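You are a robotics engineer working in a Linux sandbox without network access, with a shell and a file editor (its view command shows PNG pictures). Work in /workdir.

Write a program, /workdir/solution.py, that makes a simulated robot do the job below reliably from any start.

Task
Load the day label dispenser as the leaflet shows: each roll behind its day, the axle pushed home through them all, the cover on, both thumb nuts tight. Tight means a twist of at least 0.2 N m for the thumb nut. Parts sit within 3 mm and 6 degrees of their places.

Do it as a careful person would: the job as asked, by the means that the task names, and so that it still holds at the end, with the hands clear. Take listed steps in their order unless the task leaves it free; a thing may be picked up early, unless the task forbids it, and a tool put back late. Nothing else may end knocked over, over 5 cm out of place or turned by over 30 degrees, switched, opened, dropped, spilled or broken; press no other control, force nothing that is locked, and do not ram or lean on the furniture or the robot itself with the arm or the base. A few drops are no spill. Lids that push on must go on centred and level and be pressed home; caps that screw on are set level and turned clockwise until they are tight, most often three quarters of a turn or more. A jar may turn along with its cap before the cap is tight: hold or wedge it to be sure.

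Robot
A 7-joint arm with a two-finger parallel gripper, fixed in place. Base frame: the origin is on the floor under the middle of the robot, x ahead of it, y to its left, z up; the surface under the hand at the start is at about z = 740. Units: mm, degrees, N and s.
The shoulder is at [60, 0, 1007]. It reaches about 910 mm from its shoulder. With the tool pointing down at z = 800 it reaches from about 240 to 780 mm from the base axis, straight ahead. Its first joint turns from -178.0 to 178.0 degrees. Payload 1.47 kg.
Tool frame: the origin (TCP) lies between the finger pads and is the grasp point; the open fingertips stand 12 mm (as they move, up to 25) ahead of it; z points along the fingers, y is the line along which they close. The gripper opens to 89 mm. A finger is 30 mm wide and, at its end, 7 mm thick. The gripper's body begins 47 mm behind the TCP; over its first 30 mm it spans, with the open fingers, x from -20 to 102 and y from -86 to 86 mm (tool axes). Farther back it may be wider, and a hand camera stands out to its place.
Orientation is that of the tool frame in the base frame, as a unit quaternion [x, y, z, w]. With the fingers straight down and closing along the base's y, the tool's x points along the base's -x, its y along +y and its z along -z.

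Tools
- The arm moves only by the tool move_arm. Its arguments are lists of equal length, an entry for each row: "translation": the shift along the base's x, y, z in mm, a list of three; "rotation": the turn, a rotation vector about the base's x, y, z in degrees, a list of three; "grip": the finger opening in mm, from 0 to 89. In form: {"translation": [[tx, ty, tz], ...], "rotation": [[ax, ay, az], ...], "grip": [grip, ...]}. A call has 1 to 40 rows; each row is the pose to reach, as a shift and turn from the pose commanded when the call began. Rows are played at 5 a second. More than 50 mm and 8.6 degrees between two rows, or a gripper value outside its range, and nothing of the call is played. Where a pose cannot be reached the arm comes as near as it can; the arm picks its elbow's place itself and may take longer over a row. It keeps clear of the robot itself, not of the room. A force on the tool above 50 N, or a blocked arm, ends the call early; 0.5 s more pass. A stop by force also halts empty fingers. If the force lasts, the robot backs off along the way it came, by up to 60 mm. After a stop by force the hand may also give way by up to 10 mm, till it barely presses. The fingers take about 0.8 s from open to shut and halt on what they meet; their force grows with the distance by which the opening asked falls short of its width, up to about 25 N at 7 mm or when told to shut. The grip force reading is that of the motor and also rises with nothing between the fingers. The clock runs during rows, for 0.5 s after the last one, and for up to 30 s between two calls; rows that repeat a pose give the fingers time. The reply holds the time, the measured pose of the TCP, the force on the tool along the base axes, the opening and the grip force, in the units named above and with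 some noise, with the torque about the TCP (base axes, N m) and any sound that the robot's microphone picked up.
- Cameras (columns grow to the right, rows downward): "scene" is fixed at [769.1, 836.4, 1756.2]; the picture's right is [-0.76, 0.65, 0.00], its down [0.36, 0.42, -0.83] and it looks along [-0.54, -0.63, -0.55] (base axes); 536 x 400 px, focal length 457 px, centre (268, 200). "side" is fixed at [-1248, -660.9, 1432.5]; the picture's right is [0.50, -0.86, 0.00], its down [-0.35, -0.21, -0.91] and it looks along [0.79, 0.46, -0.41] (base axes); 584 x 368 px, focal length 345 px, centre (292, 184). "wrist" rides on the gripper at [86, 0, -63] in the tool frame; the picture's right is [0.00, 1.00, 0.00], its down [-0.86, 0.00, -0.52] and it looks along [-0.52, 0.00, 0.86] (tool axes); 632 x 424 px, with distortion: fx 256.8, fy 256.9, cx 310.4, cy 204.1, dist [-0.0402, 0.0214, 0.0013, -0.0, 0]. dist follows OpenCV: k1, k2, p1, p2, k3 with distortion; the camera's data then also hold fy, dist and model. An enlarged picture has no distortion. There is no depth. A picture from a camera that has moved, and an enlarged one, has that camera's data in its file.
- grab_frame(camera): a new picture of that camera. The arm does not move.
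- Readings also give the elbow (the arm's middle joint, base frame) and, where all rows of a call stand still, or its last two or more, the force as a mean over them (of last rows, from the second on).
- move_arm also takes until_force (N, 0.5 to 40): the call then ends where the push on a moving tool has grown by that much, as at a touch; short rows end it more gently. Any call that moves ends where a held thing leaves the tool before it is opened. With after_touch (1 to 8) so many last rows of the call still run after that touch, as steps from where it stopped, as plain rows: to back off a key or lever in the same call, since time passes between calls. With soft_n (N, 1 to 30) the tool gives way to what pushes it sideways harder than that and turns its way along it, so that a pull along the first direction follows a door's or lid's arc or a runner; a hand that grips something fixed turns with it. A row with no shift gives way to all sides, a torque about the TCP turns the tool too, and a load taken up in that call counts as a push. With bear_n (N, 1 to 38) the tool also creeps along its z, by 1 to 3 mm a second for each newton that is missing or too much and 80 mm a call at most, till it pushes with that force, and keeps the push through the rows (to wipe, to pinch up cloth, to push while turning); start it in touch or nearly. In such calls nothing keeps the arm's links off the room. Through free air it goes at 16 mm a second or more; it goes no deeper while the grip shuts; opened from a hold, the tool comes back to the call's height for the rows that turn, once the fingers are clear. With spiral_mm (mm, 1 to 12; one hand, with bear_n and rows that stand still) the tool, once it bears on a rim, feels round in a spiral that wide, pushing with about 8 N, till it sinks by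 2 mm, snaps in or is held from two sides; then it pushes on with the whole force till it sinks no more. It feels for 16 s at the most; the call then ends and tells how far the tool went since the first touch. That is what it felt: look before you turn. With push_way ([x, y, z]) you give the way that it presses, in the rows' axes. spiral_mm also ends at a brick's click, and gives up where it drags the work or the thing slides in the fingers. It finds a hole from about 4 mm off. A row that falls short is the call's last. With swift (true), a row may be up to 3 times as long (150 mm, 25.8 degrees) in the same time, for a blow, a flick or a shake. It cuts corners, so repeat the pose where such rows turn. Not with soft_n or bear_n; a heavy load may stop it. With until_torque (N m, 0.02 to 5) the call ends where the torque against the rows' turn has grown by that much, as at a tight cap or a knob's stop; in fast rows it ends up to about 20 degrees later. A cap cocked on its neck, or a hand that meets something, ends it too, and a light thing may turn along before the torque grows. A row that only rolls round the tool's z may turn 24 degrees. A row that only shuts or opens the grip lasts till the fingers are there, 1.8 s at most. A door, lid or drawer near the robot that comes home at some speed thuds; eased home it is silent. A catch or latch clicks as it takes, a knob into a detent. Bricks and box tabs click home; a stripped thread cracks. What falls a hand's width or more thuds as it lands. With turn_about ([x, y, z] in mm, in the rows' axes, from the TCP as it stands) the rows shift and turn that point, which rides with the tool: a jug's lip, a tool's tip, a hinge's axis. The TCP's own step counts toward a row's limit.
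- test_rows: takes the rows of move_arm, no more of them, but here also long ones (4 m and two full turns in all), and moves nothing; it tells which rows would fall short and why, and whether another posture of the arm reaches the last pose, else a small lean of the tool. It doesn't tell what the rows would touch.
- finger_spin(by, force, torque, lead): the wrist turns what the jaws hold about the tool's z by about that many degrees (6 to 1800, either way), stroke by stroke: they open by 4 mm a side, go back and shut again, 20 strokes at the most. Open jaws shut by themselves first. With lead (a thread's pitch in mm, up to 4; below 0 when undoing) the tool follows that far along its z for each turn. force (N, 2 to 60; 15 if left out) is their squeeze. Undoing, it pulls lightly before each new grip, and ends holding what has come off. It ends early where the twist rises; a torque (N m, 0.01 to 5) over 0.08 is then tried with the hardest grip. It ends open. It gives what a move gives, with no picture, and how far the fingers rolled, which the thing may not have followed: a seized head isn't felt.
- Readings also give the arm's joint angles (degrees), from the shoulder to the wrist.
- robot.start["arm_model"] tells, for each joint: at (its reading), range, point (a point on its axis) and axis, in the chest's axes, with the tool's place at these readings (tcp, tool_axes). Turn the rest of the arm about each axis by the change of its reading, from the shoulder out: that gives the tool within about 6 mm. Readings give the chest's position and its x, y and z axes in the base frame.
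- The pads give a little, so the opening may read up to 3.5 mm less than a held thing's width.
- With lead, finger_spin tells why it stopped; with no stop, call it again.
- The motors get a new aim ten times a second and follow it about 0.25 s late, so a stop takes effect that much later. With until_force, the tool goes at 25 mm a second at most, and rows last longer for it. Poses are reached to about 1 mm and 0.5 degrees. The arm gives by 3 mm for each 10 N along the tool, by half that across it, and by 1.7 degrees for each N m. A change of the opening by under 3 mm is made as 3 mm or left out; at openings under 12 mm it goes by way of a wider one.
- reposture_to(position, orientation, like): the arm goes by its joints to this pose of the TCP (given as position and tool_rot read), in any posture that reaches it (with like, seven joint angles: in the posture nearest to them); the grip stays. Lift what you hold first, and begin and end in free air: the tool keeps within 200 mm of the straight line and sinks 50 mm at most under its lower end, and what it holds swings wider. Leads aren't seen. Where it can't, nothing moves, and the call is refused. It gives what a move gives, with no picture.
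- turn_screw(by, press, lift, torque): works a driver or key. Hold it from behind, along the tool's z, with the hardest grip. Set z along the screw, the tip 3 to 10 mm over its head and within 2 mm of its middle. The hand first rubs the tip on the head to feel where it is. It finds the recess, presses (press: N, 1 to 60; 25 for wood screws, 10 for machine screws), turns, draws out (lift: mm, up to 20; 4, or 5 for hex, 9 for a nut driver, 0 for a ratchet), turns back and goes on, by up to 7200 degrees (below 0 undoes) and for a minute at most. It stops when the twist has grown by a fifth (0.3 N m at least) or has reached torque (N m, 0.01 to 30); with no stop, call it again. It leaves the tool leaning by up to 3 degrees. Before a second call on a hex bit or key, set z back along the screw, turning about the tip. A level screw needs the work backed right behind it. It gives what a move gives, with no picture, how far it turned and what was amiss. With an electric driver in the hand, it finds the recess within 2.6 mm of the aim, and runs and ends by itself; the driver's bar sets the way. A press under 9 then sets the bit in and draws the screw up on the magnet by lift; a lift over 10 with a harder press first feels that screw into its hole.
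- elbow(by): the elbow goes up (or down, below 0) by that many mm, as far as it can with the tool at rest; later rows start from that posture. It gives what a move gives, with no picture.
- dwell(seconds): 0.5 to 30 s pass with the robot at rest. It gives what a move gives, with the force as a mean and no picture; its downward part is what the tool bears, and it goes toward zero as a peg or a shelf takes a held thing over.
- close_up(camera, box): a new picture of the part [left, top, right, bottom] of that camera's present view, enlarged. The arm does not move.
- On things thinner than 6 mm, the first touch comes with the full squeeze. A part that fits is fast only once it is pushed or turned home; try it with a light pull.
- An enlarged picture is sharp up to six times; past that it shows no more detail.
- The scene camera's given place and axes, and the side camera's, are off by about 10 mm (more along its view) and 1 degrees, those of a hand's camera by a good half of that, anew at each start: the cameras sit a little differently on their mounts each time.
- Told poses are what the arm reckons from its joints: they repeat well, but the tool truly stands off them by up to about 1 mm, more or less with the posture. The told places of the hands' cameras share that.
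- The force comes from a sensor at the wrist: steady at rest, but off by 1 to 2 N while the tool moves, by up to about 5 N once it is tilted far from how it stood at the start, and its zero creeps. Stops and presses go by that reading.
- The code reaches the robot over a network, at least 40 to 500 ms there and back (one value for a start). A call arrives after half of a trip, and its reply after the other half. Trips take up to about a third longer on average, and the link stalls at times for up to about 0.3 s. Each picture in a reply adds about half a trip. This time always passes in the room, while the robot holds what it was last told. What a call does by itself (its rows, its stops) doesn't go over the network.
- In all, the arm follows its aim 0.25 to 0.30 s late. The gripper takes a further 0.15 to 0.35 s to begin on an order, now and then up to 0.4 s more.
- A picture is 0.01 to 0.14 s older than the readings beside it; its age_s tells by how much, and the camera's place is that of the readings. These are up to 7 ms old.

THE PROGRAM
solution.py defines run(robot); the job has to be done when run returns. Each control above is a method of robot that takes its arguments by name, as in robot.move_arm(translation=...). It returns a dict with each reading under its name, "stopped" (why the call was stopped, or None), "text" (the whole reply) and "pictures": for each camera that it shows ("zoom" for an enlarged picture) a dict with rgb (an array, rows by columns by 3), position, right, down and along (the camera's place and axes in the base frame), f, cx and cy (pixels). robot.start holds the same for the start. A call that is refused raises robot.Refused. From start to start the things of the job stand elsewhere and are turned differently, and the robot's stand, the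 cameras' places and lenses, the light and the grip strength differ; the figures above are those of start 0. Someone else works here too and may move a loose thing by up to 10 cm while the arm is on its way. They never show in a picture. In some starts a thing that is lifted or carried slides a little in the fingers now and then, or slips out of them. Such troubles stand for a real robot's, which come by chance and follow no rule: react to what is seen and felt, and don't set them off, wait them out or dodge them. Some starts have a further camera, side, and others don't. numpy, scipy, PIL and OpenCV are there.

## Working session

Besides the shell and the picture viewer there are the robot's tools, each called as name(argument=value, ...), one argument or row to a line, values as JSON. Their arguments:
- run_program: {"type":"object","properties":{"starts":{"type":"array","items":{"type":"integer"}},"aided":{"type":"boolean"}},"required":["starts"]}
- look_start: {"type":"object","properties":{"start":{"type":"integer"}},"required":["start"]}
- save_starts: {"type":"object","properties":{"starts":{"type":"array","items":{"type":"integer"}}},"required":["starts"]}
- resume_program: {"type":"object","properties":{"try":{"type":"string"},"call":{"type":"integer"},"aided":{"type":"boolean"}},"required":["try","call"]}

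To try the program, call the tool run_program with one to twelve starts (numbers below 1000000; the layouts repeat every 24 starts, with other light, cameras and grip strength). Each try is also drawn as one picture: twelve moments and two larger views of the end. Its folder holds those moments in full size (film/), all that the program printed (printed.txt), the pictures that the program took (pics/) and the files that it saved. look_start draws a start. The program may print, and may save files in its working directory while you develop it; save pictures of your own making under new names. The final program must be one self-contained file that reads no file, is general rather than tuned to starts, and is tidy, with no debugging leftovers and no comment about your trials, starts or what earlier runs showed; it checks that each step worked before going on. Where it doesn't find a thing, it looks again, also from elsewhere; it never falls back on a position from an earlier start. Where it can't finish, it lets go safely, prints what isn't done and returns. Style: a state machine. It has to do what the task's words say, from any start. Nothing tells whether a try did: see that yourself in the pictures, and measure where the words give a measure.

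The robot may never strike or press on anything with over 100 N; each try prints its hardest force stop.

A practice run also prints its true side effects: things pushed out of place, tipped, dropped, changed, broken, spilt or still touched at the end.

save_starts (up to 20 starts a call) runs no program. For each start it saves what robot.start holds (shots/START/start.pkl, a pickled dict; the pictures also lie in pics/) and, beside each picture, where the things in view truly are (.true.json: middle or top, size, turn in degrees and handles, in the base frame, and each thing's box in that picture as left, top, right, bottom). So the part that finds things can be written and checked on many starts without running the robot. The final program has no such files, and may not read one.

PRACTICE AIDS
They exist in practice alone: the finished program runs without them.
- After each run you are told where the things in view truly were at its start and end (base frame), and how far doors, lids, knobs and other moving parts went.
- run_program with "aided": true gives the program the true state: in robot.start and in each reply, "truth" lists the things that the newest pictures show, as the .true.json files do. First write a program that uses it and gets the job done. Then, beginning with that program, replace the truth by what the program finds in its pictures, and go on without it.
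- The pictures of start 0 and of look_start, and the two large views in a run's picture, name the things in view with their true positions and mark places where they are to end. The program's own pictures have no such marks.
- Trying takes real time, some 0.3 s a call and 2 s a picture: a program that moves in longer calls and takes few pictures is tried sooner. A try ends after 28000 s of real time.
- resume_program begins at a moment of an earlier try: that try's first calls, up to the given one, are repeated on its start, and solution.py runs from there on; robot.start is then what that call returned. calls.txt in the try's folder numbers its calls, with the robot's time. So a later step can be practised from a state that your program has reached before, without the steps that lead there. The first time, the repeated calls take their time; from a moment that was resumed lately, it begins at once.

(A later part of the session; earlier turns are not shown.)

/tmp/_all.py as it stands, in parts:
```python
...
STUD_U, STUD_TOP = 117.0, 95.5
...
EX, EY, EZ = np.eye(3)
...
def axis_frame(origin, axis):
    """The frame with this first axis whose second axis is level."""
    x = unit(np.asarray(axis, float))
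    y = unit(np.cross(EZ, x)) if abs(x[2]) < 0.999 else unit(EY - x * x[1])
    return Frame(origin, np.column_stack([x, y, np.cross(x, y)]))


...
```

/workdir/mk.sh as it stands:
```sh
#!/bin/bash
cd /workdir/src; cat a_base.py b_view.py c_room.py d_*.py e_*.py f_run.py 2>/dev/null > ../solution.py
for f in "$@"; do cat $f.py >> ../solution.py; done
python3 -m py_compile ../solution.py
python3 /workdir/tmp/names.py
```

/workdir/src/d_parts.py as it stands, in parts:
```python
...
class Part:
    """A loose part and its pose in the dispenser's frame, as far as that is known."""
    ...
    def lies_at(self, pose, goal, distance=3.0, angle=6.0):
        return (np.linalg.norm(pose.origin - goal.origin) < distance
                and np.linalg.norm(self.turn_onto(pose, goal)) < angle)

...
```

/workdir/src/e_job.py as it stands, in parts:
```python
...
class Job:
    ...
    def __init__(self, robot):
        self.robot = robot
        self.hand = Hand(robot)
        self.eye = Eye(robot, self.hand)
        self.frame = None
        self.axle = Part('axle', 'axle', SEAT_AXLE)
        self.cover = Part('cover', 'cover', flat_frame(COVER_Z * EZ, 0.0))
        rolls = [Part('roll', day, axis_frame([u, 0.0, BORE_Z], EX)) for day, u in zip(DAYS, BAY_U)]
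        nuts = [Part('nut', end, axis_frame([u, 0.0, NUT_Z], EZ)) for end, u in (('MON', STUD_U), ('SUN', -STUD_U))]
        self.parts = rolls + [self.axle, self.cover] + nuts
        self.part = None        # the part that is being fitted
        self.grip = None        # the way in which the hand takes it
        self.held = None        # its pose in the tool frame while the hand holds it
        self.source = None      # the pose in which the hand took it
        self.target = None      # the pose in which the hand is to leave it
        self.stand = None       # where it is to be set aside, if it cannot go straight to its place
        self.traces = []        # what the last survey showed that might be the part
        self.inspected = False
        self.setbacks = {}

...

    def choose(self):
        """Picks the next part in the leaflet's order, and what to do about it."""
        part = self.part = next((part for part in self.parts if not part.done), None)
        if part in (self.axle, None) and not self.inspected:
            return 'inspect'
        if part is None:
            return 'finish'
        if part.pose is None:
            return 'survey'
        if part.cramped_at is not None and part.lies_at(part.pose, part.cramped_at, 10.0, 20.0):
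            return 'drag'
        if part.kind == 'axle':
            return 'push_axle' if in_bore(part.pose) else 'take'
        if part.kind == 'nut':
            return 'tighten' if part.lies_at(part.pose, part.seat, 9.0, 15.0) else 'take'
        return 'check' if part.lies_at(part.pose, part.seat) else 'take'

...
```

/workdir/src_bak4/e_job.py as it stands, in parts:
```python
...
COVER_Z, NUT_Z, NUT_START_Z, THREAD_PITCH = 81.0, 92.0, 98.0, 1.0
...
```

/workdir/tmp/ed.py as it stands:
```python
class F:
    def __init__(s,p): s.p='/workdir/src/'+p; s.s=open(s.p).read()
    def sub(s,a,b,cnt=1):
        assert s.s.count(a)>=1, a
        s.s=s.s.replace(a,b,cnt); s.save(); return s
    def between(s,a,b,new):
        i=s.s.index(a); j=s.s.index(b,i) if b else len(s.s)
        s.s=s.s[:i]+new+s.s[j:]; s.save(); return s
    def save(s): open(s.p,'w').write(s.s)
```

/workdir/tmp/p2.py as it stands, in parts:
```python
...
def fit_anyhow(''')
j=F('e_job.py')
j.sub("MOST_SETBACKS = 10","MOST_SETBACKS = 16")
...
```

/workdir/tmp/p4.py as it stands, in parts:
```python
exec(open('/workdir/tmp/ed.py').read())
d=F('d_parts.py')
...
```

```bash
cd /workdir && python3 - <<'E'
exec(open('/workdir/tmp/ed.py').read())
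g=F('e_job.py')
g.sub('''        self.parts = rolls + [self.axle, self.cover] + nuts
''','''        self.parts = rolls + [self.axle, self.cover] + self.nuts
''')
g.sub('''        nuts = [Part('nut', end, axis_frame([u, 0.0, NUT_Z], EZ)) for end, u in (('MON', STUD_U), ('SUN', -STUD_U))]
''','''        self.nuts = [Part('nut', end, axis_frame([u, 0.0, NUT_Z], EZ)) for end, u in (('MON', STUD_U), ('SUN', -STUD_U))]
''')
g.sub('''    def choose(self):
        """Picks the next part in the leaflet's order, and what to do about it."""
''','''    def sort_nuts(self):
        """The nuts are alike, so one that sits on a stud counts as the nut for that stud."""
        for nut, other in (self.nuts, self.nuts[::-1]):
            if not other.done and nut.pose is not None and nut.lies_at(nut.pose, other.seat, 9.0, 15.0):
                nut.pose, other.pose = other.pose, nut.pose
                return

    def choose(self):
        """Picks the next part in the leaflet's order, and what to do about it."""
        self.sort_nuts()
''')
E
grep -n "def lies_at" -A12 src/d_parts.py; grep -n "def lose" -A10 src/d_parts.py; ./mk.sh dev rb m x12 x13; awk 'length>125{print FNR": "length}' src/e_job.py
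```

```text
115:    def lies_at(self, pose, goal, distance=3.0, angle=6.0):
116-        return (np.linalg.norm(pose.origin - goal.origin) < distance
117-                and np.linalg.norm(self.turn_onto(pose, goal)) < angle)
118-
119-    def likeness(self, view):
120-        """How much each pixel looks like this part; it falls by about one across its outline."""
121-        if self.kind == 'cover':
122-            gleam = ramp(view.rgb.min(2).astype(np.float32), 232.0, 248.0) * ramp(view.val, 1.04, 1.12)
123-            return np.maximum(view.hued(213, 25) * ramp(view.sat, 0.03, 0.17) * ramp(view.val, 0.4, 0.6), gleam)
124-        if self.kind in ('nut', 'axle'):
125-            return -0.6 * np.log(view.val + 0.1)
126-        if self.name == 'black':
127-            red, green, blue = cv2.split(view.colour)
62:    def lose(self):
63-        """Gives up its pose, keeping only where to begin the search."""
64-        if self.pose is not None:
65-            self.lost_at, self.pose = self.pose.origin, None
66-
67-    @property
68-    def upset(self):
69-        """Whether it was lost from sight and has not been seen again in the same place."""
70-        if self.done or self.lost_at is None:
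71-            return False
72-        return self.pose is None or np.linalg.norm(self.pose.origin - self.lost_at) > 8.0
```

resume_program(
  try="073_start139",
  call=460,
  aided=true,
)

```text
start 139: the program ran to its end; ended at 1323 s after 146 calls; force stops 0; side effects: none; picture: runs/076_start139/film.png
truly, at the start (base frame, mm): blue label roll middle [457.0, 79.0, 770.0], turned -90.0 degrees; yellow label roll middle [541.0, -7.0, 770.0], turned -90.0 degrees; red label roll middle [401.0, 79.0, 770.0], turned -90.0 degrees; brown label roll middle [569.0, 79.0, 770.0], turned -90.0 degrees; green label roll middle [429.0, -7.0, 770.0], turned -90.0 degrees; orange label roll middle [513.0, 79.0, 770.0], turned -90.0 degrees; black label roll middle [485.0, -7.0, 770.0], turned -90.0 degrees; axle rod middle [710.0, 225.0, 748.0], turned -159.0 degrees; clear cover middle [775.0, -41.0, 755.0], turned -178.0 degrees; thumb nut middle [545.0, 208.0, 748.0], turned -157.0 degrees; thumb nut middle [456.0, 210.0, 748.0], turned -76.0 degrees
truly, at the end (base frame, mm): blue label roll middle [869.0, 43.0, 786.0], turned 90.0 degrees; yellow label roll middle [837.0, 46.0, 786.0], turned -90.0 degrees; red label roll middle [807.0, 43.0, 786.0], turned 90.0 degrees; brown label roll middle [776.0, 46.0, 786.0], turned -90.0 degrees; green label roll middle [745.0, 46.0, 786.0], turned -90.0 degrees; orange label roll middle [714.0, 46.0, 786.0], turned -90.0 degrees; black label roll middle [684.0, 46.0, 786.0], turned -90.0 degrees; axle rod middle [762.0, 46.0, 785.0], turned 180.0 degrees; clear cover middle [776.0, 45.0, 821.0], turned -180.0 degrees; thumb nut middle [658.0, 45.0, 832.0], turned 152.0 degrees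; thumb nut middle [892.0, 45.0, 832.0], turned 168.0 degrees; day label leaflet middle [663.0, -234.0, 873.0], turned -177.0 degrees
073_start139 460 992.1
end done calls 143 t 1320.7 []
```

```bash
cd /workdir && grep -n "STATE\|TROUBLE\|Setback\|holds\|FINAL" runs/076_start139/log.txt | cut -c1-140; ./mk.sh && grep -c "development only" solution.py; grep -n "open(\|pickle\|truth" solution.py; tail -9 solution.py; cp solution.py solution_v077.py
```

```text
1:STATE recover MON nut t=992
6:STATE choose MON nut t=994
8:STATE survey MON nut t=995
13:STATE choose MON nut t=1003
16:STATE tighten MON nut t=1004
64:The MON nut holds a twist of 0.36 N m.
66:STATE check MON nut t=1068
68:STATE choose MON nut t=1072
71:STATE take SUN nut t=1073
80:STATE fit_nut SUN nut t=1087
88:STATE tighten SUN nut t=1096
182:The SUN nut holds a twist of 0.33 N m.
184:STATE check SUN nut t=1313
186:STATE choose SUN nut t=1315
187:STATE inspect None t=1315
188:STATE choose None t=1315
189:STATE finish None t=1315
206:FINAL rolls [2.  2.3 0. ] axle [-0.5  1.  -1. ] cover [ 1. -0.  0.]
0


def run(robot):
    job, state = Job(robot), 'locate'
    while state != 'done':
        try:
            state = getattr(job, state)()
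        except (Trouble, robot.Refused, ValueError, cv2.error) as trouble:
            state = job.setback(trouble, 'recover') if state != 'give_up' else 'done'
```

run_program(
  starts=[148,149,150,151,152,153,154,155,156,157,158,159],
)

```text
start 148: the program ran to its end; ended at 1013 s after 414 calls; force stops 0; side effects: none; picture: runs/077_start148/film.png
truly, at the start (base frame, mm): blue label roll middle [570.0, -243.0, 770.0], turned 0.0 degrees; yellow label roll middle [656.0, -159.0, 770.0], turned 0.0 degrees; red label roll middle [570.0, -299.0, 770.0], turned 0.0 degrees; brown label roll middle [570.0, -131.0, 770.0], turned 0.0 degrees; green label roll middle [656.0, -271.0, 770.0], turned 0.0 degrees; orange label roll middle [570.0, -187.0, 770.0], turned 0.0 degrees; black label roll middle [656.0, -215.0, 770.0], turned 0.0 degrees; axle rod middle [504.0, 65.0, 757.0], turned -90.0 degrees; clear cover middle [700.0, 147.0, 755.0], turned -85.0 degrees; thumb nut middle [411.0, -29.0, 748.0], turned -139.0 degrees; thumb nut middle [452.0, -136.0, 748.0], turned 109.0 degrees
truly, at the end (base frame, mm): blue label roll middle [603.0, 168.0, 786.0], turned 0.0 degrees; yellow label roll middle [603.0, 137.0, 786.0], turned 0.0 degrees; red label roll middle [603.0, 106.0, 786.0], turned 0.0 degrees; brown label roll middle [603.0, 75.0, 786.0], turned 0.0 degrees; green label roll middle [603.0, 44.0, 786.0], turned 0.0 degrees; orange label roll middle [603.0, 13.0, 786.0], turned 0.0 degrees; black label roll middle [603.0, -17.0, 786.0], turned 0.0 degrees; axle rod middle [605.0, 62.0, 785.0], turned -90.0 degrees; clear cover middle [604.0, 75.0, 821.0], turned -90.0 degrees; thumb nut middle [605.0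, -42.0, 832.0], turned -170.0 degrees; thumb nut middle [605.0, 192.0, 832.0], turned 120.0 degrees; day label leaflet middle [876.0, -80.0, 873.0], turned -85.0 degrees
The MON nut holds a twist of 0.29 N m.
The SUN nut holds a twist of 0.28 N m.
The dispenser is loaded.

start 149: the program ran to its end; ended at 985 s after 382 calls; force stops 0; side effects: none; picture: runs/077_start149/film.png
truly, at the start (base frame, mm): blue label roll middle [161.0, -646.0, 770.0], turned -45.0 degrees; yellow label roll middle [281.0, -647.0, 770.0], turned -45.0 degrees; red label roll middle [121.0, -685.0, 770.0], turned -45.0 degrees; brown label roll middle [240.0, -567.0, 770.0], turned -45.0 degrees; green label roll middle [202.0, -726.0, 770.0], turned -45.0 degrees; orange label roll middle [200.0, -606.0, 770.0], turned -45.0 degrees; black label roll middle [242.0, -687.0, 770.0], turned -45.0 degrees; axle rod middle [300.0, -226.0, 748.0], turned -71.0 degrees; clear cover middle [551.0, -414.0, 752.0], turned -128.0 degrees; thumb nut middle [149.0, -499.0, 748.0], turned -159.0 degrees; thumb nut middle [78.0, -441.0, 748.0], turned -156.0 degrees
truly, at the end (base frame, mm): blue label roll middle [475.0, -378.0, 786.0], turned -45.0 degrees; yellow label roll middle [453.0, -400.0, 786.0], turned -45.0 degrees; red label roll middle [431.0, -422.0, 786.0], turned -45.0 degrees; brown label roll middle [410.0, -444.0, 786.0], turned -45.0 degrees; green label roll middle [389.0, -468.0, 786.0], turned 135.0 degrees; orange label roll middle [365.0, -488.0, 786.0], turned -45.0 degrees; black label roll middle [343.0, -510.0, 786.0], turned -45.0 degrees; axle rod middle [401.0, -455.0, 785.0], turned -135.0 degrees; clear cover middle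 [411.0, -445.0, 821.0], turned -135.0 degrees; thumb nut middle [493.0, -363.0, 832.0], turned -153.0 degrees; thumb nut middle [327.0, -528.0, 832.0], turned -167.0 degrees; day label leaflet middle [583.0, -687.0, 873.0], turned -134.0 degrees
The MON nut holds a twist of 0.42 N m.
The SUN nut holds a twist of 0.34 N m.
The dispenser is loaded.

start 150: the program ran to its end; ended at 1048 s after 480 calls; force stops 0; side effects: none; picture: runs/077_start150/film.png
truly, at the start (base frame, mm): blue label roll middle [457.0, 179.0, 770.0], turned -90.0 degrees; yellow label roll middle [541.0, 93.0, 770.0], turned -90.0 degrees; red label roll middle [401.0, 179.0, 770.0], turned -90.0 degrees; brown label roll middle [569.0, 179.0, 770.0], turned -90.0 degrees; green label roll middle [429.0, 93.0, 770.0], turned -90.0 degrees; orange label roll middle [513.0, 179.0, 770.0], turned -90.0 degrees; black label roll middle [485.0, 93.0, 770.0], turned -90.0 degrees; axle rod middle [678.0, 315.0, 748.0], turned 173.0 degrees; clear cover middle [756.0, 41.0, 755.0], turned 179.0 degrees; thumb nut middle [511.0, 268.0, 748.0], turned -171.0 degrees; thumb nut middle [486.0, 362.0, 748.0], turned 174.0 degrees; day label leaflet middle [665.0, -143.0, 873.0], turned -177.0 degrees
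truly, at the end (base frame, mm): blue label roll middle [869.0, 143.0, 786.0], turned 90.0 degrees; yellow label roll middle [837.0, 146.0, 786.0], turned -90.0 degrees; red label roll middle [807.0, 143.0, 786.0], turned 90.0 degrees; brown label roll middle [776.0, 146.0, 786.0], turned -90.0 degrees; green label roll middle [745.0, 146.0, 786.0], turned -90.0 degrees; orange label roll middle [713.0, 146.0, 786.0], turned -90.0 degrees; black label roll middle [682.0, 146.0, 786.0], turned -90.0 degrees; axle rod middle [762.0, 145.0, 785.0], turned -180.0 degrees; clear cover middle [775.0, 145.0, 821.0], turned -180.0 degrees; thumb nut middle [658.0, 145.0, 832.0], turned 144.0 degrees; thumb nut middle [892.0, 145.0, 832.0], turned 114.0 degrees; day label leaflet middle [665.0, -143.0, 873.0], turned -177.0 degrees
The MON nut holds a twist of 0.35 N m.
The SUN nut holds a twist of 0.32 N m.
The dispenser is loaded.

start 151: the program ran to its end; ended at 1060 s after 379 calls; force stops 0; side effects: none; picture: runs/077_start151/film.png
truly, at the start (base frame, mm): blue label roll middle [570.0, -243.0, 770.0], turned 0.0 degrees; yellow label roll middle [656.0, -159.0, 770.0], turned 0.0 degrees; red label roll middle [570.0, -299.0, 770.0], turned 0.0 degrees; brown label roll middle [570.0, -131.0, 770.0], turned 0.0 degrees; green label roll middle [656.0, -271.0, 770.0], turned 0.0 degrees; orange label roll middle [570.0, -187.0, 770.0], turned 0.0 degrees; black label roll middle [656.0, -215.0, 770.0], turned 0.0 degrees; axle rod middle [429.0, 25.0, 748.0], turned 128.0 degrees; clear cover middle [707.0, 75.0, 755.0], turned -90.0 degrees; thumb nut middle [388.0, -124.0, 748.0], turned -84.0 degrees; thumb nut middle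 [499.0, -236.0, 748.0], turned -75.0 degrees
truly, at the end (base frame, mm): blue label roll middle [603.0, 168.0, 786.0], turned 0.0 degrees; yellow label roll middle [603.0, 137.0, 786.0], turned 0.0 degrees; red label roll middle [603.0, 106.0, 786.0], turned 0.0 degrees; brown label roll middle [604.0, 76.0, 786.0], turned 0.0 degrees; green label roll middle [603.0, 44.0, 786.0], turned 0.0 degrees; orange label roll middle [603.0, 13.0, 786.0], turned 0.0 degrees; black label roll middle [603.0, -18.0, 786.0], turned 0.0 degrees; axle rod middle [605.0, 62.0, 785.0], turned -90.0 degrees; clear cover middle [606.0, 75.0, 821.0], turned -90.0 degrees; thumb nut middle [605.0, 192.0, 832.0], turned -77.0 degrees; thumb nut middle [605.0, -42.0, 832.0], turned -84.0 degrees; day label leaflet middle [881.0, -53.0, 873.0], turned -85.0 degrees
The MON nut holds a twist of 0.33 N m.
The SUN nut holds a twist of 0.33 N m.
The dispenser is loaded.

start 152: the program ran to its end; ended at 1071 s after 419 calls; force stops 0; side effects: none; picture: runs/077_start152/film.png
truly, at the start (base frame, mm): blue label roll middle [570.0, -243.0, 770.0], turned 0.0 degrees; yellow label roll middle [656.0, -159.0, 770.0], turned 0.0 degrees; red label roll middle [570.0, -299.0, 770.0], turned 0.0 degrees; brown label roll middle [570.0, -131.0, 770.0], turned 0.0 degrees; green label roll middle [656.0, -271.0, 770.0], turned 0.0 degrees; orange label roll middle [570.0, -187.0, 770.0], turned 0.0 degrees; black label roll middle [656.0, -215.0, 770.0], turned 0.0 degrees; axle rod middle [478.0, 30.0, 749.0], turned -117.0 degrees; clear cover middle [727.0, 74.0, 755.0], turned -91.0 degrees; thumb nut middle [477.0, -153.0, 748.0], turned -107.0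 degrees; thumb nut middle [415.0, -253.0, 748.0], turned -109.0 degrees
truly, at the end (base frame, mm): blue label roll middle [604.0, 168.0, 786.0], turned 0.0 degrees; yellow label roll middle [603.0, 137.0, 786.0], turned 0.0 degrees; red label roll middle [604.0, 106.0, 786.0], turned 0.0 degrees; brown label roll middle [604.0, 75.0, 786.0], turned 0.0 degrees; green label roll middle [604.0, 44.0, 786.0], turned 0.0 degrees; orange label roll middle [604.0, 13.0, 786.0], turned 0.0 degrees; black label roll middle [604.0, -17.0, 786.0], turned 0.0 degrees; axle rod middle [605.0, 62.0, 785.0], turned -90.0 degrees; clear cover middle [606.0, 76.0, 821.0], turned -90.0 degrees; thumb nut middle [605.0, -42.0, 832.0], turned -123.0 degrees; thumb nut middle [605.0, 192.0, 832.0], turned -86.0 degrees; day label leaflet middle [893.0, -4.0, 873.0], turned -85.0 degrees
The MON nut holds a twist of 0.27 N m.
The SUN nut holds a twist of 0.30 N m.
The dispenser is loaded.

start 153: the program ran to its end; ended at 1508 s after 597 calls; force stops 0; side effects: none; picture: runs/077_start153/film.png
truly, at the start (base frame, mm): blue label roll middle [570.0, -343.0, 770.0], turned 0.0 degrees; yellow label roll middle [656.0, -259.0, 770.0], turned 0.0 degrees; red label roll middle [570.0, -399.0, 770.0], turned 0.0 degrees; brown label roll middle [570.0, -231.0, 770.0], turned 0.0 degrees; green label roll middle [656.0, -371.0, 770.0], turned 0.0 degrees; orange label roll middle [570.0, -287.0, 770.0], turned 0.0 degrees; black label roll middle [656.0, -315.0, 770.0], turned 0.0 degrees; axle rod middle [504.0, -35.0, 757.0], turned -90.0 degrees; clear cover middle [694.0, 14.0, 755.0], turned -89.0 degrees; thumb nut middle [463.0, -247.0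, 748.0], turned -142.0 degrees; thumb nut middle [498.0, -331.0, 748.0], turned -118.0 degrees
truly, at the end (base frame, mm): blue label roll middle [605.0, 67.0, 786.0], turned 0.0 degrees; yellow label roll middle [604.0, 37.0, 786.0], turned 0.0 degrees; red label roll middle [604.0, 5.0, 786.0], turned 0.0 degrees; brown label roll middle [603.0, -26.0, 786.0], turned 0.0 degrees; green label roll middle [604.0, -56.0, 786.0], turned 0.0 degrees; orange label roll middle [604.0, -87.0, 786.0], turned 0.0 degrees; black label roll middle [606.0, -118.0, 786.0], turned 0.0 degrees; axle rod middle [605.0, -38.0, 785.0], turned -90.0 degrees; clear cover middle [604.0, -24.0, 821.0], turned -90.0 degrees; thumb nut middle [605.0, 92.0, 832.0], turned -129.0 degrees; thumb nut middle [605.0, -142.0, 832.0], turned -129.0 degrees; day label leaflet middle [869.0, -56.0, 873.0], turned -87.0 degrees
Setback: the axle has left the fingers.
Setback: the axle needs a better grip.
Setback: the axle has left the fingers.
Setback: the axle needs a better grip.
Setback: the arm was stopped on its way: stopped in row 12: the held thing left the tool; the commanded pose is now the measured one.
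The MON nut holds a twist of 0.30 N m.
The SUN nut holds a twist of 0.32 N m.
The dispenser is loaded.

start 154: the program ran to its end; ended at 941 s after 391 calls; force stops 0; side effects: none; picture: runs/077_start154/film.png
truly, at the start (base frame, mm): blue label roll middle [570.0, -343.0, 770.0], turned 0.0 degrees; yellow label roll middle [656.0, -259.0, 770.0], turned 0.0 degrees; red label roll middle [570.0, -399.0, 770.0], turned 0.0 degrees; brown label roll middle [570.0, -231.0, 770.0], turned 0.0 degrees; green label roll middle [656.0, -371.0, 770.0], turned 0.0 degrees; orange label roll middle [570.0, -287.0, 770.0], turned 0.0 degrees; black label roll middle [656.0, -315.0, 770.0], turned 0.0 degrees; axle rod middle [466.0, -81.0, 748.0], turned -59.0 degrees; clear cover middle [707.0, -25.0, 755.0], turned -90.0 degrees; thumb nut middle [496.0, -246.0, 748.0], turned -110.0 degrees; thumb nut middle [502.0, -316.0, 748.0], turned -64.0 degrees; bearing ring middle [550.0, 340.0, 745.0], turned -90.0 degrees; spacer sleeve middle [650.0, 340.0, 752.0], turned -90.0 degrees
truly, at the end (base frame, mm): blue label roll middle [603.0, 69.0, 786.0], turned 0.0 degrees; yellow label roll middle [603.0, 37.0, 786.0], turned 0.0 degrees; red label roll middle [603.0, 6.0, 786.0], turned 0.0 degrees; brown label roll middle [603.0, -24.0, 786.0], turned 0.0 degrees; green label roll middle [603.0, -56.0, 786.0], turned 0.0 degrees; orange label roll middle [603.0, -87.0, 786.0], turned 0.0 degrees; black label roll middle [603.0, -118.0, 786.0], turned 0.0 degrees; axle rod middle [604.0, -38.0, 785.0], turned -90.0 degrees; clear cover middle [604.0, -24.0, 821.0], turned -90.0 degrees; thumb nut middle [605.0, 92.0, 832.0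], turned -99.0 degrees; thumb nut middle [605.0, -142.0, 832.0], turned -74.0 degrees; day label leaflet middle [874.0, -30.0, 873.0], turned -84.0 degrees
The MON nut holds a twist of 0.30 N m.
The SUN nut holds a twist of 0.35 N m.
The dispenser is loaded.

start 155: the program ran to its end; ended at 1093 s after 383 calls; force stops 0; side effects: none; picture: runs/077_start155/film.png
truly, at the start (base frame, mm): blue label roll middle [570.0, -343.0, 770.0], turned 0.0 degrees; yellow label roll middle [656.0, -259.0, 770.0], turned 0.0 degrees; red label roll middle [570.0, -399.0, 770.0], turned 0.0 degrees; brown label roll middle [570.0, -231.0, 770.0], turned 0.0 degrees; green label roll middle [656.0, -371.0, 770.0], turned 0.0 degrees; orange label roll middle [570.0, -287.0, 770.0], turned 0.0 degrees; black label roll middle [656.0, -315.0, 770.0], turned 0.0 degrees; axle rod middle [378.0, -207.0, 748.0], turned 72.0 degrees; clear cover middle [695.0, 30.0, 755.0], turned -90.0 degrees; thumb nut middle [478.0, -204.0, 748.0], turned -86.0 degrees; thumb nut middle [466.0, -347.0, 748.0], turned -118.0 degrees; bearing ring middle [550.0, 340.0, 745.0], turned -90.0 degrees
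truly, at the end (base frame, mm): blue label roll middle [604.0, 69.0, 786.0], turned 0.0 degrees; yellow label roll middle [604.0, 37.0, 786.0], turned 0.0 degrees; red label roll middle [606.0, 6.0, 786.0], turned -180.0 degrees; brown label roll middle [604.0, -25.0, 786.0], turned 0.0 degrees; green label roll middle [604.0, -55.0, 786.0], turned 0.0 degrees; orange label roll middle [604.0, -87.0, 786.0], turned 0.0 degrees; black label roll middle [604.0, -117.0, 786.0], turned 0.0 degrees; axle rod middle [605.0, -38.0, 785.0], turned -90.0 degrees; clear cover middle [606.0, -24.0, 821.0], turned -90.0 degrees; thumb nut middle [605.0, 92.0, 832.0], turned -85.0 degrees; thumb nut middle [605.0, -142.0, 832.0], turned -129.0 degrees; day label leaflet middle [880.0, -3.0, 873.0], turned -88.0 degrees
The MON nut holds a twist of 0.31 N m.
The SUN nut holds a twist of 0.36 N m.
The dispenser is loaded.

start 156: the program ran to its end; ended at 1133 s after 448 calls; force stops 0; side effects: none; picture: runs/077_start156/film.png
truly, at the start (base frame, mm): blue label roll middle [570.0, -243.0, 770.0], turned 0.0 degrees; yellow label roll middle [656.0, -159.0, 770.0], turned 0.0 degrees; red label roll middle [570.0, -299.0, 770.0], turned 0.0 degrees; brown label roll middle [570.0, -131.0, 770.0], turned 0.0 degrees; green label roll middle [656.0, -271.0, 770.0], turned 0.0 degrees; orange label roll middle [570.0, -187.0, 770.0], turned 0.0 degrees; black label roll middle [656.0, -215.0, 770.0], turned 0.0 degrees; axle rod middle [425.0, -100.0, 748.0], turned -104.0 degrees; clear cover middle [718.0, 42.0, 755.0], turned -92.0 degrees; thumb nut middle [506.0, -152.0, 748.0], turned -98.0 degrees; thumb nut middle [504.0, -216.0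, 748.0], turned -87.0 degrees
truly, at the end (base frame, mm): blue label roll middle [603.0, 168.0, 786.0], turned 0.0 degrees; yellow label roll middle [603.0, 137.0, 786.0], turned 0.0 degrees; red label roll middle [603.0, 106.0, 786.0], turned 0.0 degrees; brown label roll middle [603.0, 75.0, 786.0], turned 0.0 degrees; green label roll middle [603.0, 44.0, 786.0], turned 0.0 degrees; orange label roll middle [603.0, 13.0, 786.0], turned 0.0 degrees; black label roll middle [603.0, -18.0, 786.0], turned 0.0 degrees; axle rod middle [604.0, 62.0, 785.0], turned -90.0 degrees; clear cover middle [604.0, 75.0, 821.0], turned -90.0 degrees; thumb nut middle [605.0, 192.0, 832.0], turned -86.0 degrees; thumb nut middle [605.0, -42.0, 832.0], turned -96.0 degrees; day label leaflet middle [895.0, 63.0, 873.0], turned -86.0 degrees
The MON nut holds a twist of 0.26 N m.
The SUN nut holds a twist of 0.28 N m.
The dispenser is loaded.

start 157: the program ran to its end; ended at 1177 s after 534 calls; force stops 0; side effects: none; picture: runs/077_start157/film.png
truly, at the start (base frame, mm): blue label roll middle [457.0, 129.0, 770.0], turned -90.0 degrees; yellow label roll middle [541.0, 43.0, 770.0], turned -90.0 degrees; red label roll middle [401.0, 129.0, 770.0], turned -90.0 degrees; brown label roll middle [569.0, 129.0, 770.0], turned -90.0 degrees; green label roll middle [429.0, 43.0, 770.0], turned -90.0 degrees; orange label roll middle [513.0, 129.0, 770.0], turned -90.0 degrees; black label roll middle [485.0, 43.0, 770.0], turned -90.0 degrees; axle rod middle [695.0, 288.0, 748.0], turned -130.0 degrees; clear cover middle [777.0, 9.0, 755.0], turned 177.0 degrees; thumb nut middle [569.0, 205.0, 748.0], turned 146.0 degrees; thumb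 nut middle [505.0, 269.0, 748.0], turned -157.0 degrees; day label leaflet middle [650.0, -181.0, 873.0], turned -174.0 degrees
truly, at the end (base frame, mm): blue label roll middle [869.0, 96.0, 786.0], turned -90.0 degrees; yellow label roll middle [837.0, 96.0, 786.0], turned -90.0 degrees; red label roll middle [806.0, 96.0, 786.0], turned -90.0 degrees; brown label roll middle [776.0, 96.0, 786.0], turned -90.0 degrees; green label roll middle [745.0, 96.0, 786.0], turned -90.0 degrees; orange label roll middle [713.0, 96.0, 786.0], turned -90.0 degrees; black label roll middle [683.0, 96.0, 786.0], turned -90.0 degrees; axle rod middle [762.0, 95.0, 785.0], turned 180.0 degrees; clear cover middle [776.0, 94.0, 821.0], turned -180.0 degrees; thumb nut middle [658.0, 95.0, 832.0], turned 109.0 degrees; thumb nut middle [892.0, 95.0, 832.0], turned 141.0 degrees; day label leaflet middle [650.0, -181.0, 873.0], turned -174.0 degrees
The MON nut holds a twist of 0.34 N m.
Setback: the fingers did not close on the SUN nut.
The SUN nut holds a twist of 0.32 N m.
The dispenser is loaded.

start 158: the program ran to its end; ended at 2004 s after 766 calls; force stops 0; side effects: none; picture: runs/077_start158/film.png
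truly, at the start (base frame, mm): blue label roll middle [457.0, 180.0, 770.0], turned -90.0 degrees; yellow label roll middle [541.0, 94.0, 770.0], turned -90.0 degrees; red label roll middle [401.0, 180.0, 770.0], turned -90.0 degrees; brown label roll middle [569.0, 180.0, 770.0], turned -90.0 degrees; green label roll middle [429.0, 94.0, 770.0], turned -90.0 degrees; orange label roll middle [513.0, 180.0, 770.0], turned -90.0 degrees; black label roll middle [485.0, 94.0, 770.0], turned -90.0 degrees; axle rod middle [843.0, 323.0, 748.0], turned -19.0 degrees; clear cover middle [719.0, 9.0, 753.0], turned 177.0 degrees; thumb nut middle [543.0, 255.0, 748.0], turned -178.0 degrees; thumb nut middle [492.0, 287.0, 748.0], turned 169.0 degrees
truly, at the end (base frame, mm): blue label roll middle [869.0, 146.0, 785.0], turned -90.0 degrees; yellow label roll middle [838.0, 146.0, 786.0], turned -90.0 degrees; red label roll middle [807.0, 145.0, 786.0], turned 90.0 degrees; brown label roll middle [776.0, 147.0, 786.0], turned -90.0 degrees; green label roll middle [744.0, 146.0, 786.0], turned -90.0 degrees; orange label roll middle [713.0, 147.0, 786.0], turned -90.0 degrees; black label roll middle [683.0, 147.0, 786.0], turned -90.0 degrees; axle rod middle [762.0, 146.0, 785.0], turned 180.0 degrees; clear cover middle [776.0, 145.0, 821.0], turned -180.0 degrees; thumb nut middle [658.0, 145.0, 832.0], turned -23.0 degrees; thumb nut middle [892.0, 145.0, 832.0], turned 111.0 degrees; day label leaflet middle [610.0, -149.0, 873.0], turned 179.0 degrees
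Setback: the arm was stopped on its way: stopped in row 6: the held thing left the tool; the commanded pose is now the measured one.
Setback: the blue roll needs a better grip.
Setback: the blue roll needs a better grip.
Setback: the axle needs a better grip.
The MON nut holds a twist of 0.35 N m.
Setback: the arm was stopped on its way: stopped in row 6: the held thing left the tool; the commanded pose is now the measured one.
Setback: the SUN nut needs a better grip.
Setback: the SUN nut needs a better grip.
Setback: the SUN nut needs a better grip.
Setback: the arm was stopped on its way: stopped in row 6: the held thing left the tool; the commanded pose is now the measured one.
Setback: the SUN nut needs a better grip.
Setback: the SUN nut needs a better grip.
Setback: the SUN nut needs a better grip.
The SUN nut holds a twist of 0.33 N m.
The dispenser is loaded.

start 159: the program ran to its end; ended at 1412 s after 579 calls; force stops 0; side effects: none; picture: runs/077_start159/film.png
truly, at the start (base frame, mm): blue label roll middle [457.0, 129.0, 770.0], turned -90.0 degrees; yellow label roll middle [541.0, 43.0, 770.0], turned -90.0 degrees; red label roll middle [401.0, 129.0, 770.0], turned -90.0 degrees; brown label roll middle [569.0, 129.0, 770.0], turned -90.0 degrees; green label roll middle [429.0, 43.0, 770.0], turned -90.0 degrees; orange label roll middle [513.0, 129.0, 770.0], turned -90.0 degrees; black label roll middle [485.0, 43.0, 770.0], turned -90.0 degrees; axle rod middle [650.0, 266.0, 748.0], turned -100.0 degrees; clear cover middle [741.0, 11.0, 755.0], turned 178.0 degrees; thumb nut middle [583.0, 266.0, 748.0], turned -179.0 degrees; thumb nut middle [474.0, 209.0, 748.0], turned -28.0 degrees
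truly, at the end (base frame, mm): blue label roll middle [868.0, 96.0, 786.0], turned -90.0 degrees; yellow label roll middle [837.0, 96.0, 786.0], turned -90.0 degrees; red label roll middle [806.0, 93.0, 786.0], turned 90.0 degrees; brown label roll middle [775.0, 96.0, 786.0], turned -90.0 degrees; green label roll middle [743.0, 96.0, 786.0], turned -90.0 degrees; orange label roll middle [713.0, 96.0, 786.0], turned -90.0 degrees; black label roll middle [683.0, 96.0, 786.0], turned -90.0 degrees; axle rod middle [762.0, 95.0, 785.0], turned 180.0 degrees; clear cover middle [774.0, 95.0, 821.0], turned -180.0 degrees; thumb nut middle [658.0, 95.0, 832.0], turned 138.0 degrees; thumb nut middle [892.0, 95.0, 832.0], turned -75.0 degrees; day label leaflet middle [748.0, -196.0, 873.0], turned -175.0 degrees
The MON nut holds a twist of 0.31 N m.
The SUN nut holds a twist of 0.32 N m.
The dispenser is loaded.
```

```bash
cd /workdir && cmp solution.py runs/077_start158/solution.py && echo "same file as run 077"; python3 -m py_compile solution.py && echo compiles; grep -n -i "open(\|pickle\|truth\|debug\|start [0-9]\|trial" solution.py; grep -n "^import\|^from" solution.py; for s in $(seq 148 159); do echo "$s: drops $(grep -c 'left the' runs/077_start$s/printed.txt) setbacks $(grep -c Setback runs/077_start$s/printed.txt) twists $(grep -o '[0-9.]* N m' runs/077_start$s/printed.txt | tr '\n' ' ')"; done
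```

```text
same file as run 077
compiles
9:from collections import namedtuple
10:from contextlib import suppress
11:from functools import lru_cache
12:from itertools import product
14:import cv2
15:import numpy as np
16:from scipy.ndimage import gaussian_filter1d, grey_dilation
17:from scipy.optimize import least_squares
18:from scipy.spatial.transform import Rotation
148: drops 0 setbacks 0 twists 0.29 N m 0.28 N m 
149: drops 0 setbacks 0 twists 0.42 N m 0.34 N m 
150: drops 0 setbacks 0 twists 0.35 N m 0.32 N m 
151: drops 0 setbacks 0 twists 0.33 N m 0.33 N m 
152: drops 0 setbacks 0 twists 0.27 N m 0.30 N m 
153: drops 3 setbacks 5 twists 0.30 N m 0.32 N m 
154: drops 0 setbacks 0 twists 0.30 N m 0.35 N m 
155: drops 0 setbacks 0 twists 0.31 N m 0.36 N m 
156: drops 0 setbacks 0 twists 0.26 N m 0.28 N m 
157: drops 0 setbacks 1 twists 0.34 N m 0.32 N m 
158: drops 3 setbacks 12 twists 0.35 N m 0.33 N m 
159: drops 0 setbacks 0 twists 0.31 N m 0.32 N m 
```

View /workdir/runs/077_start158/film.png

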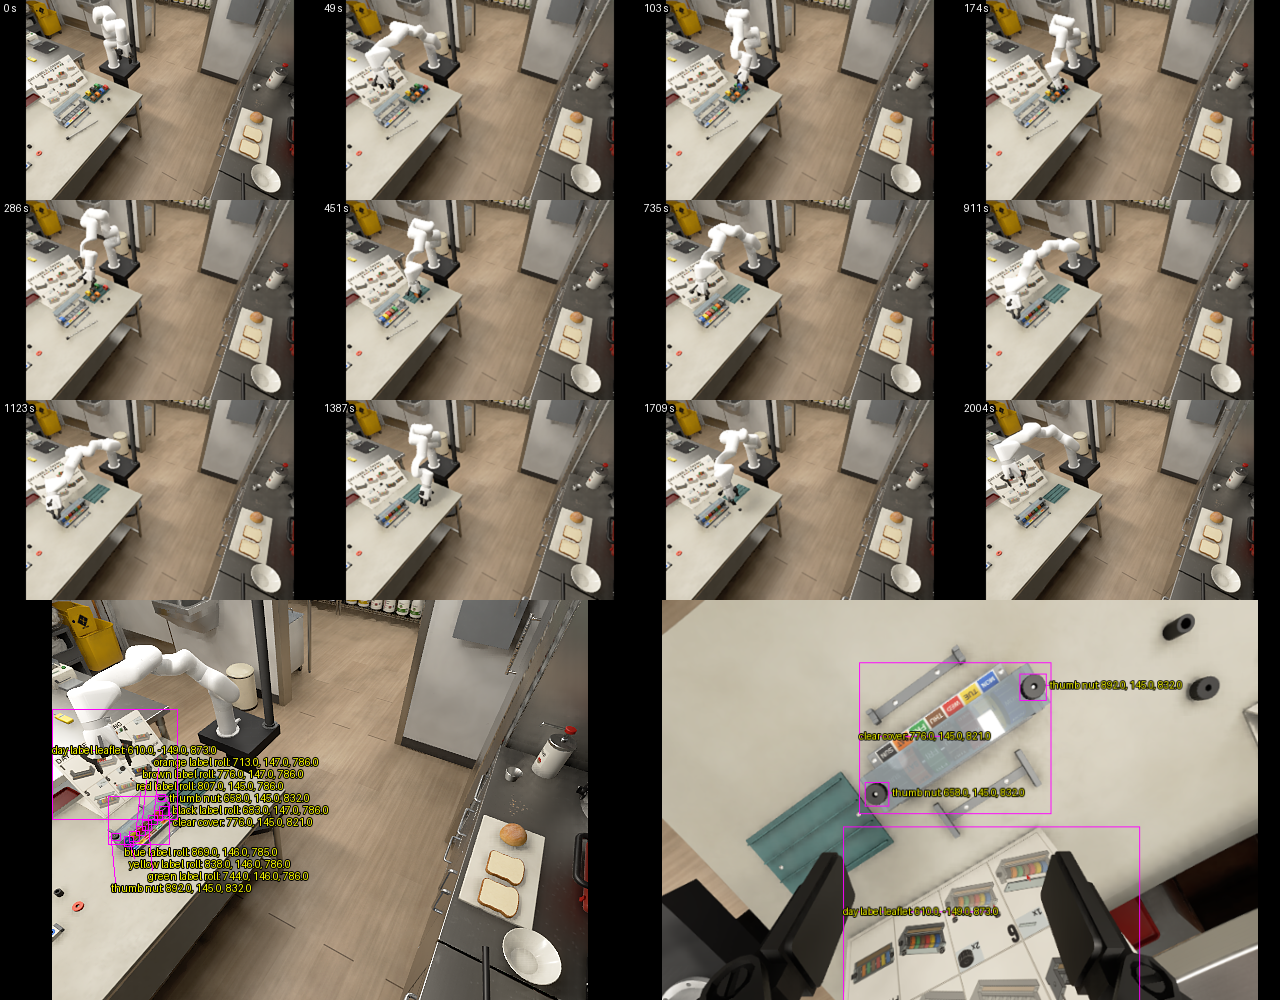

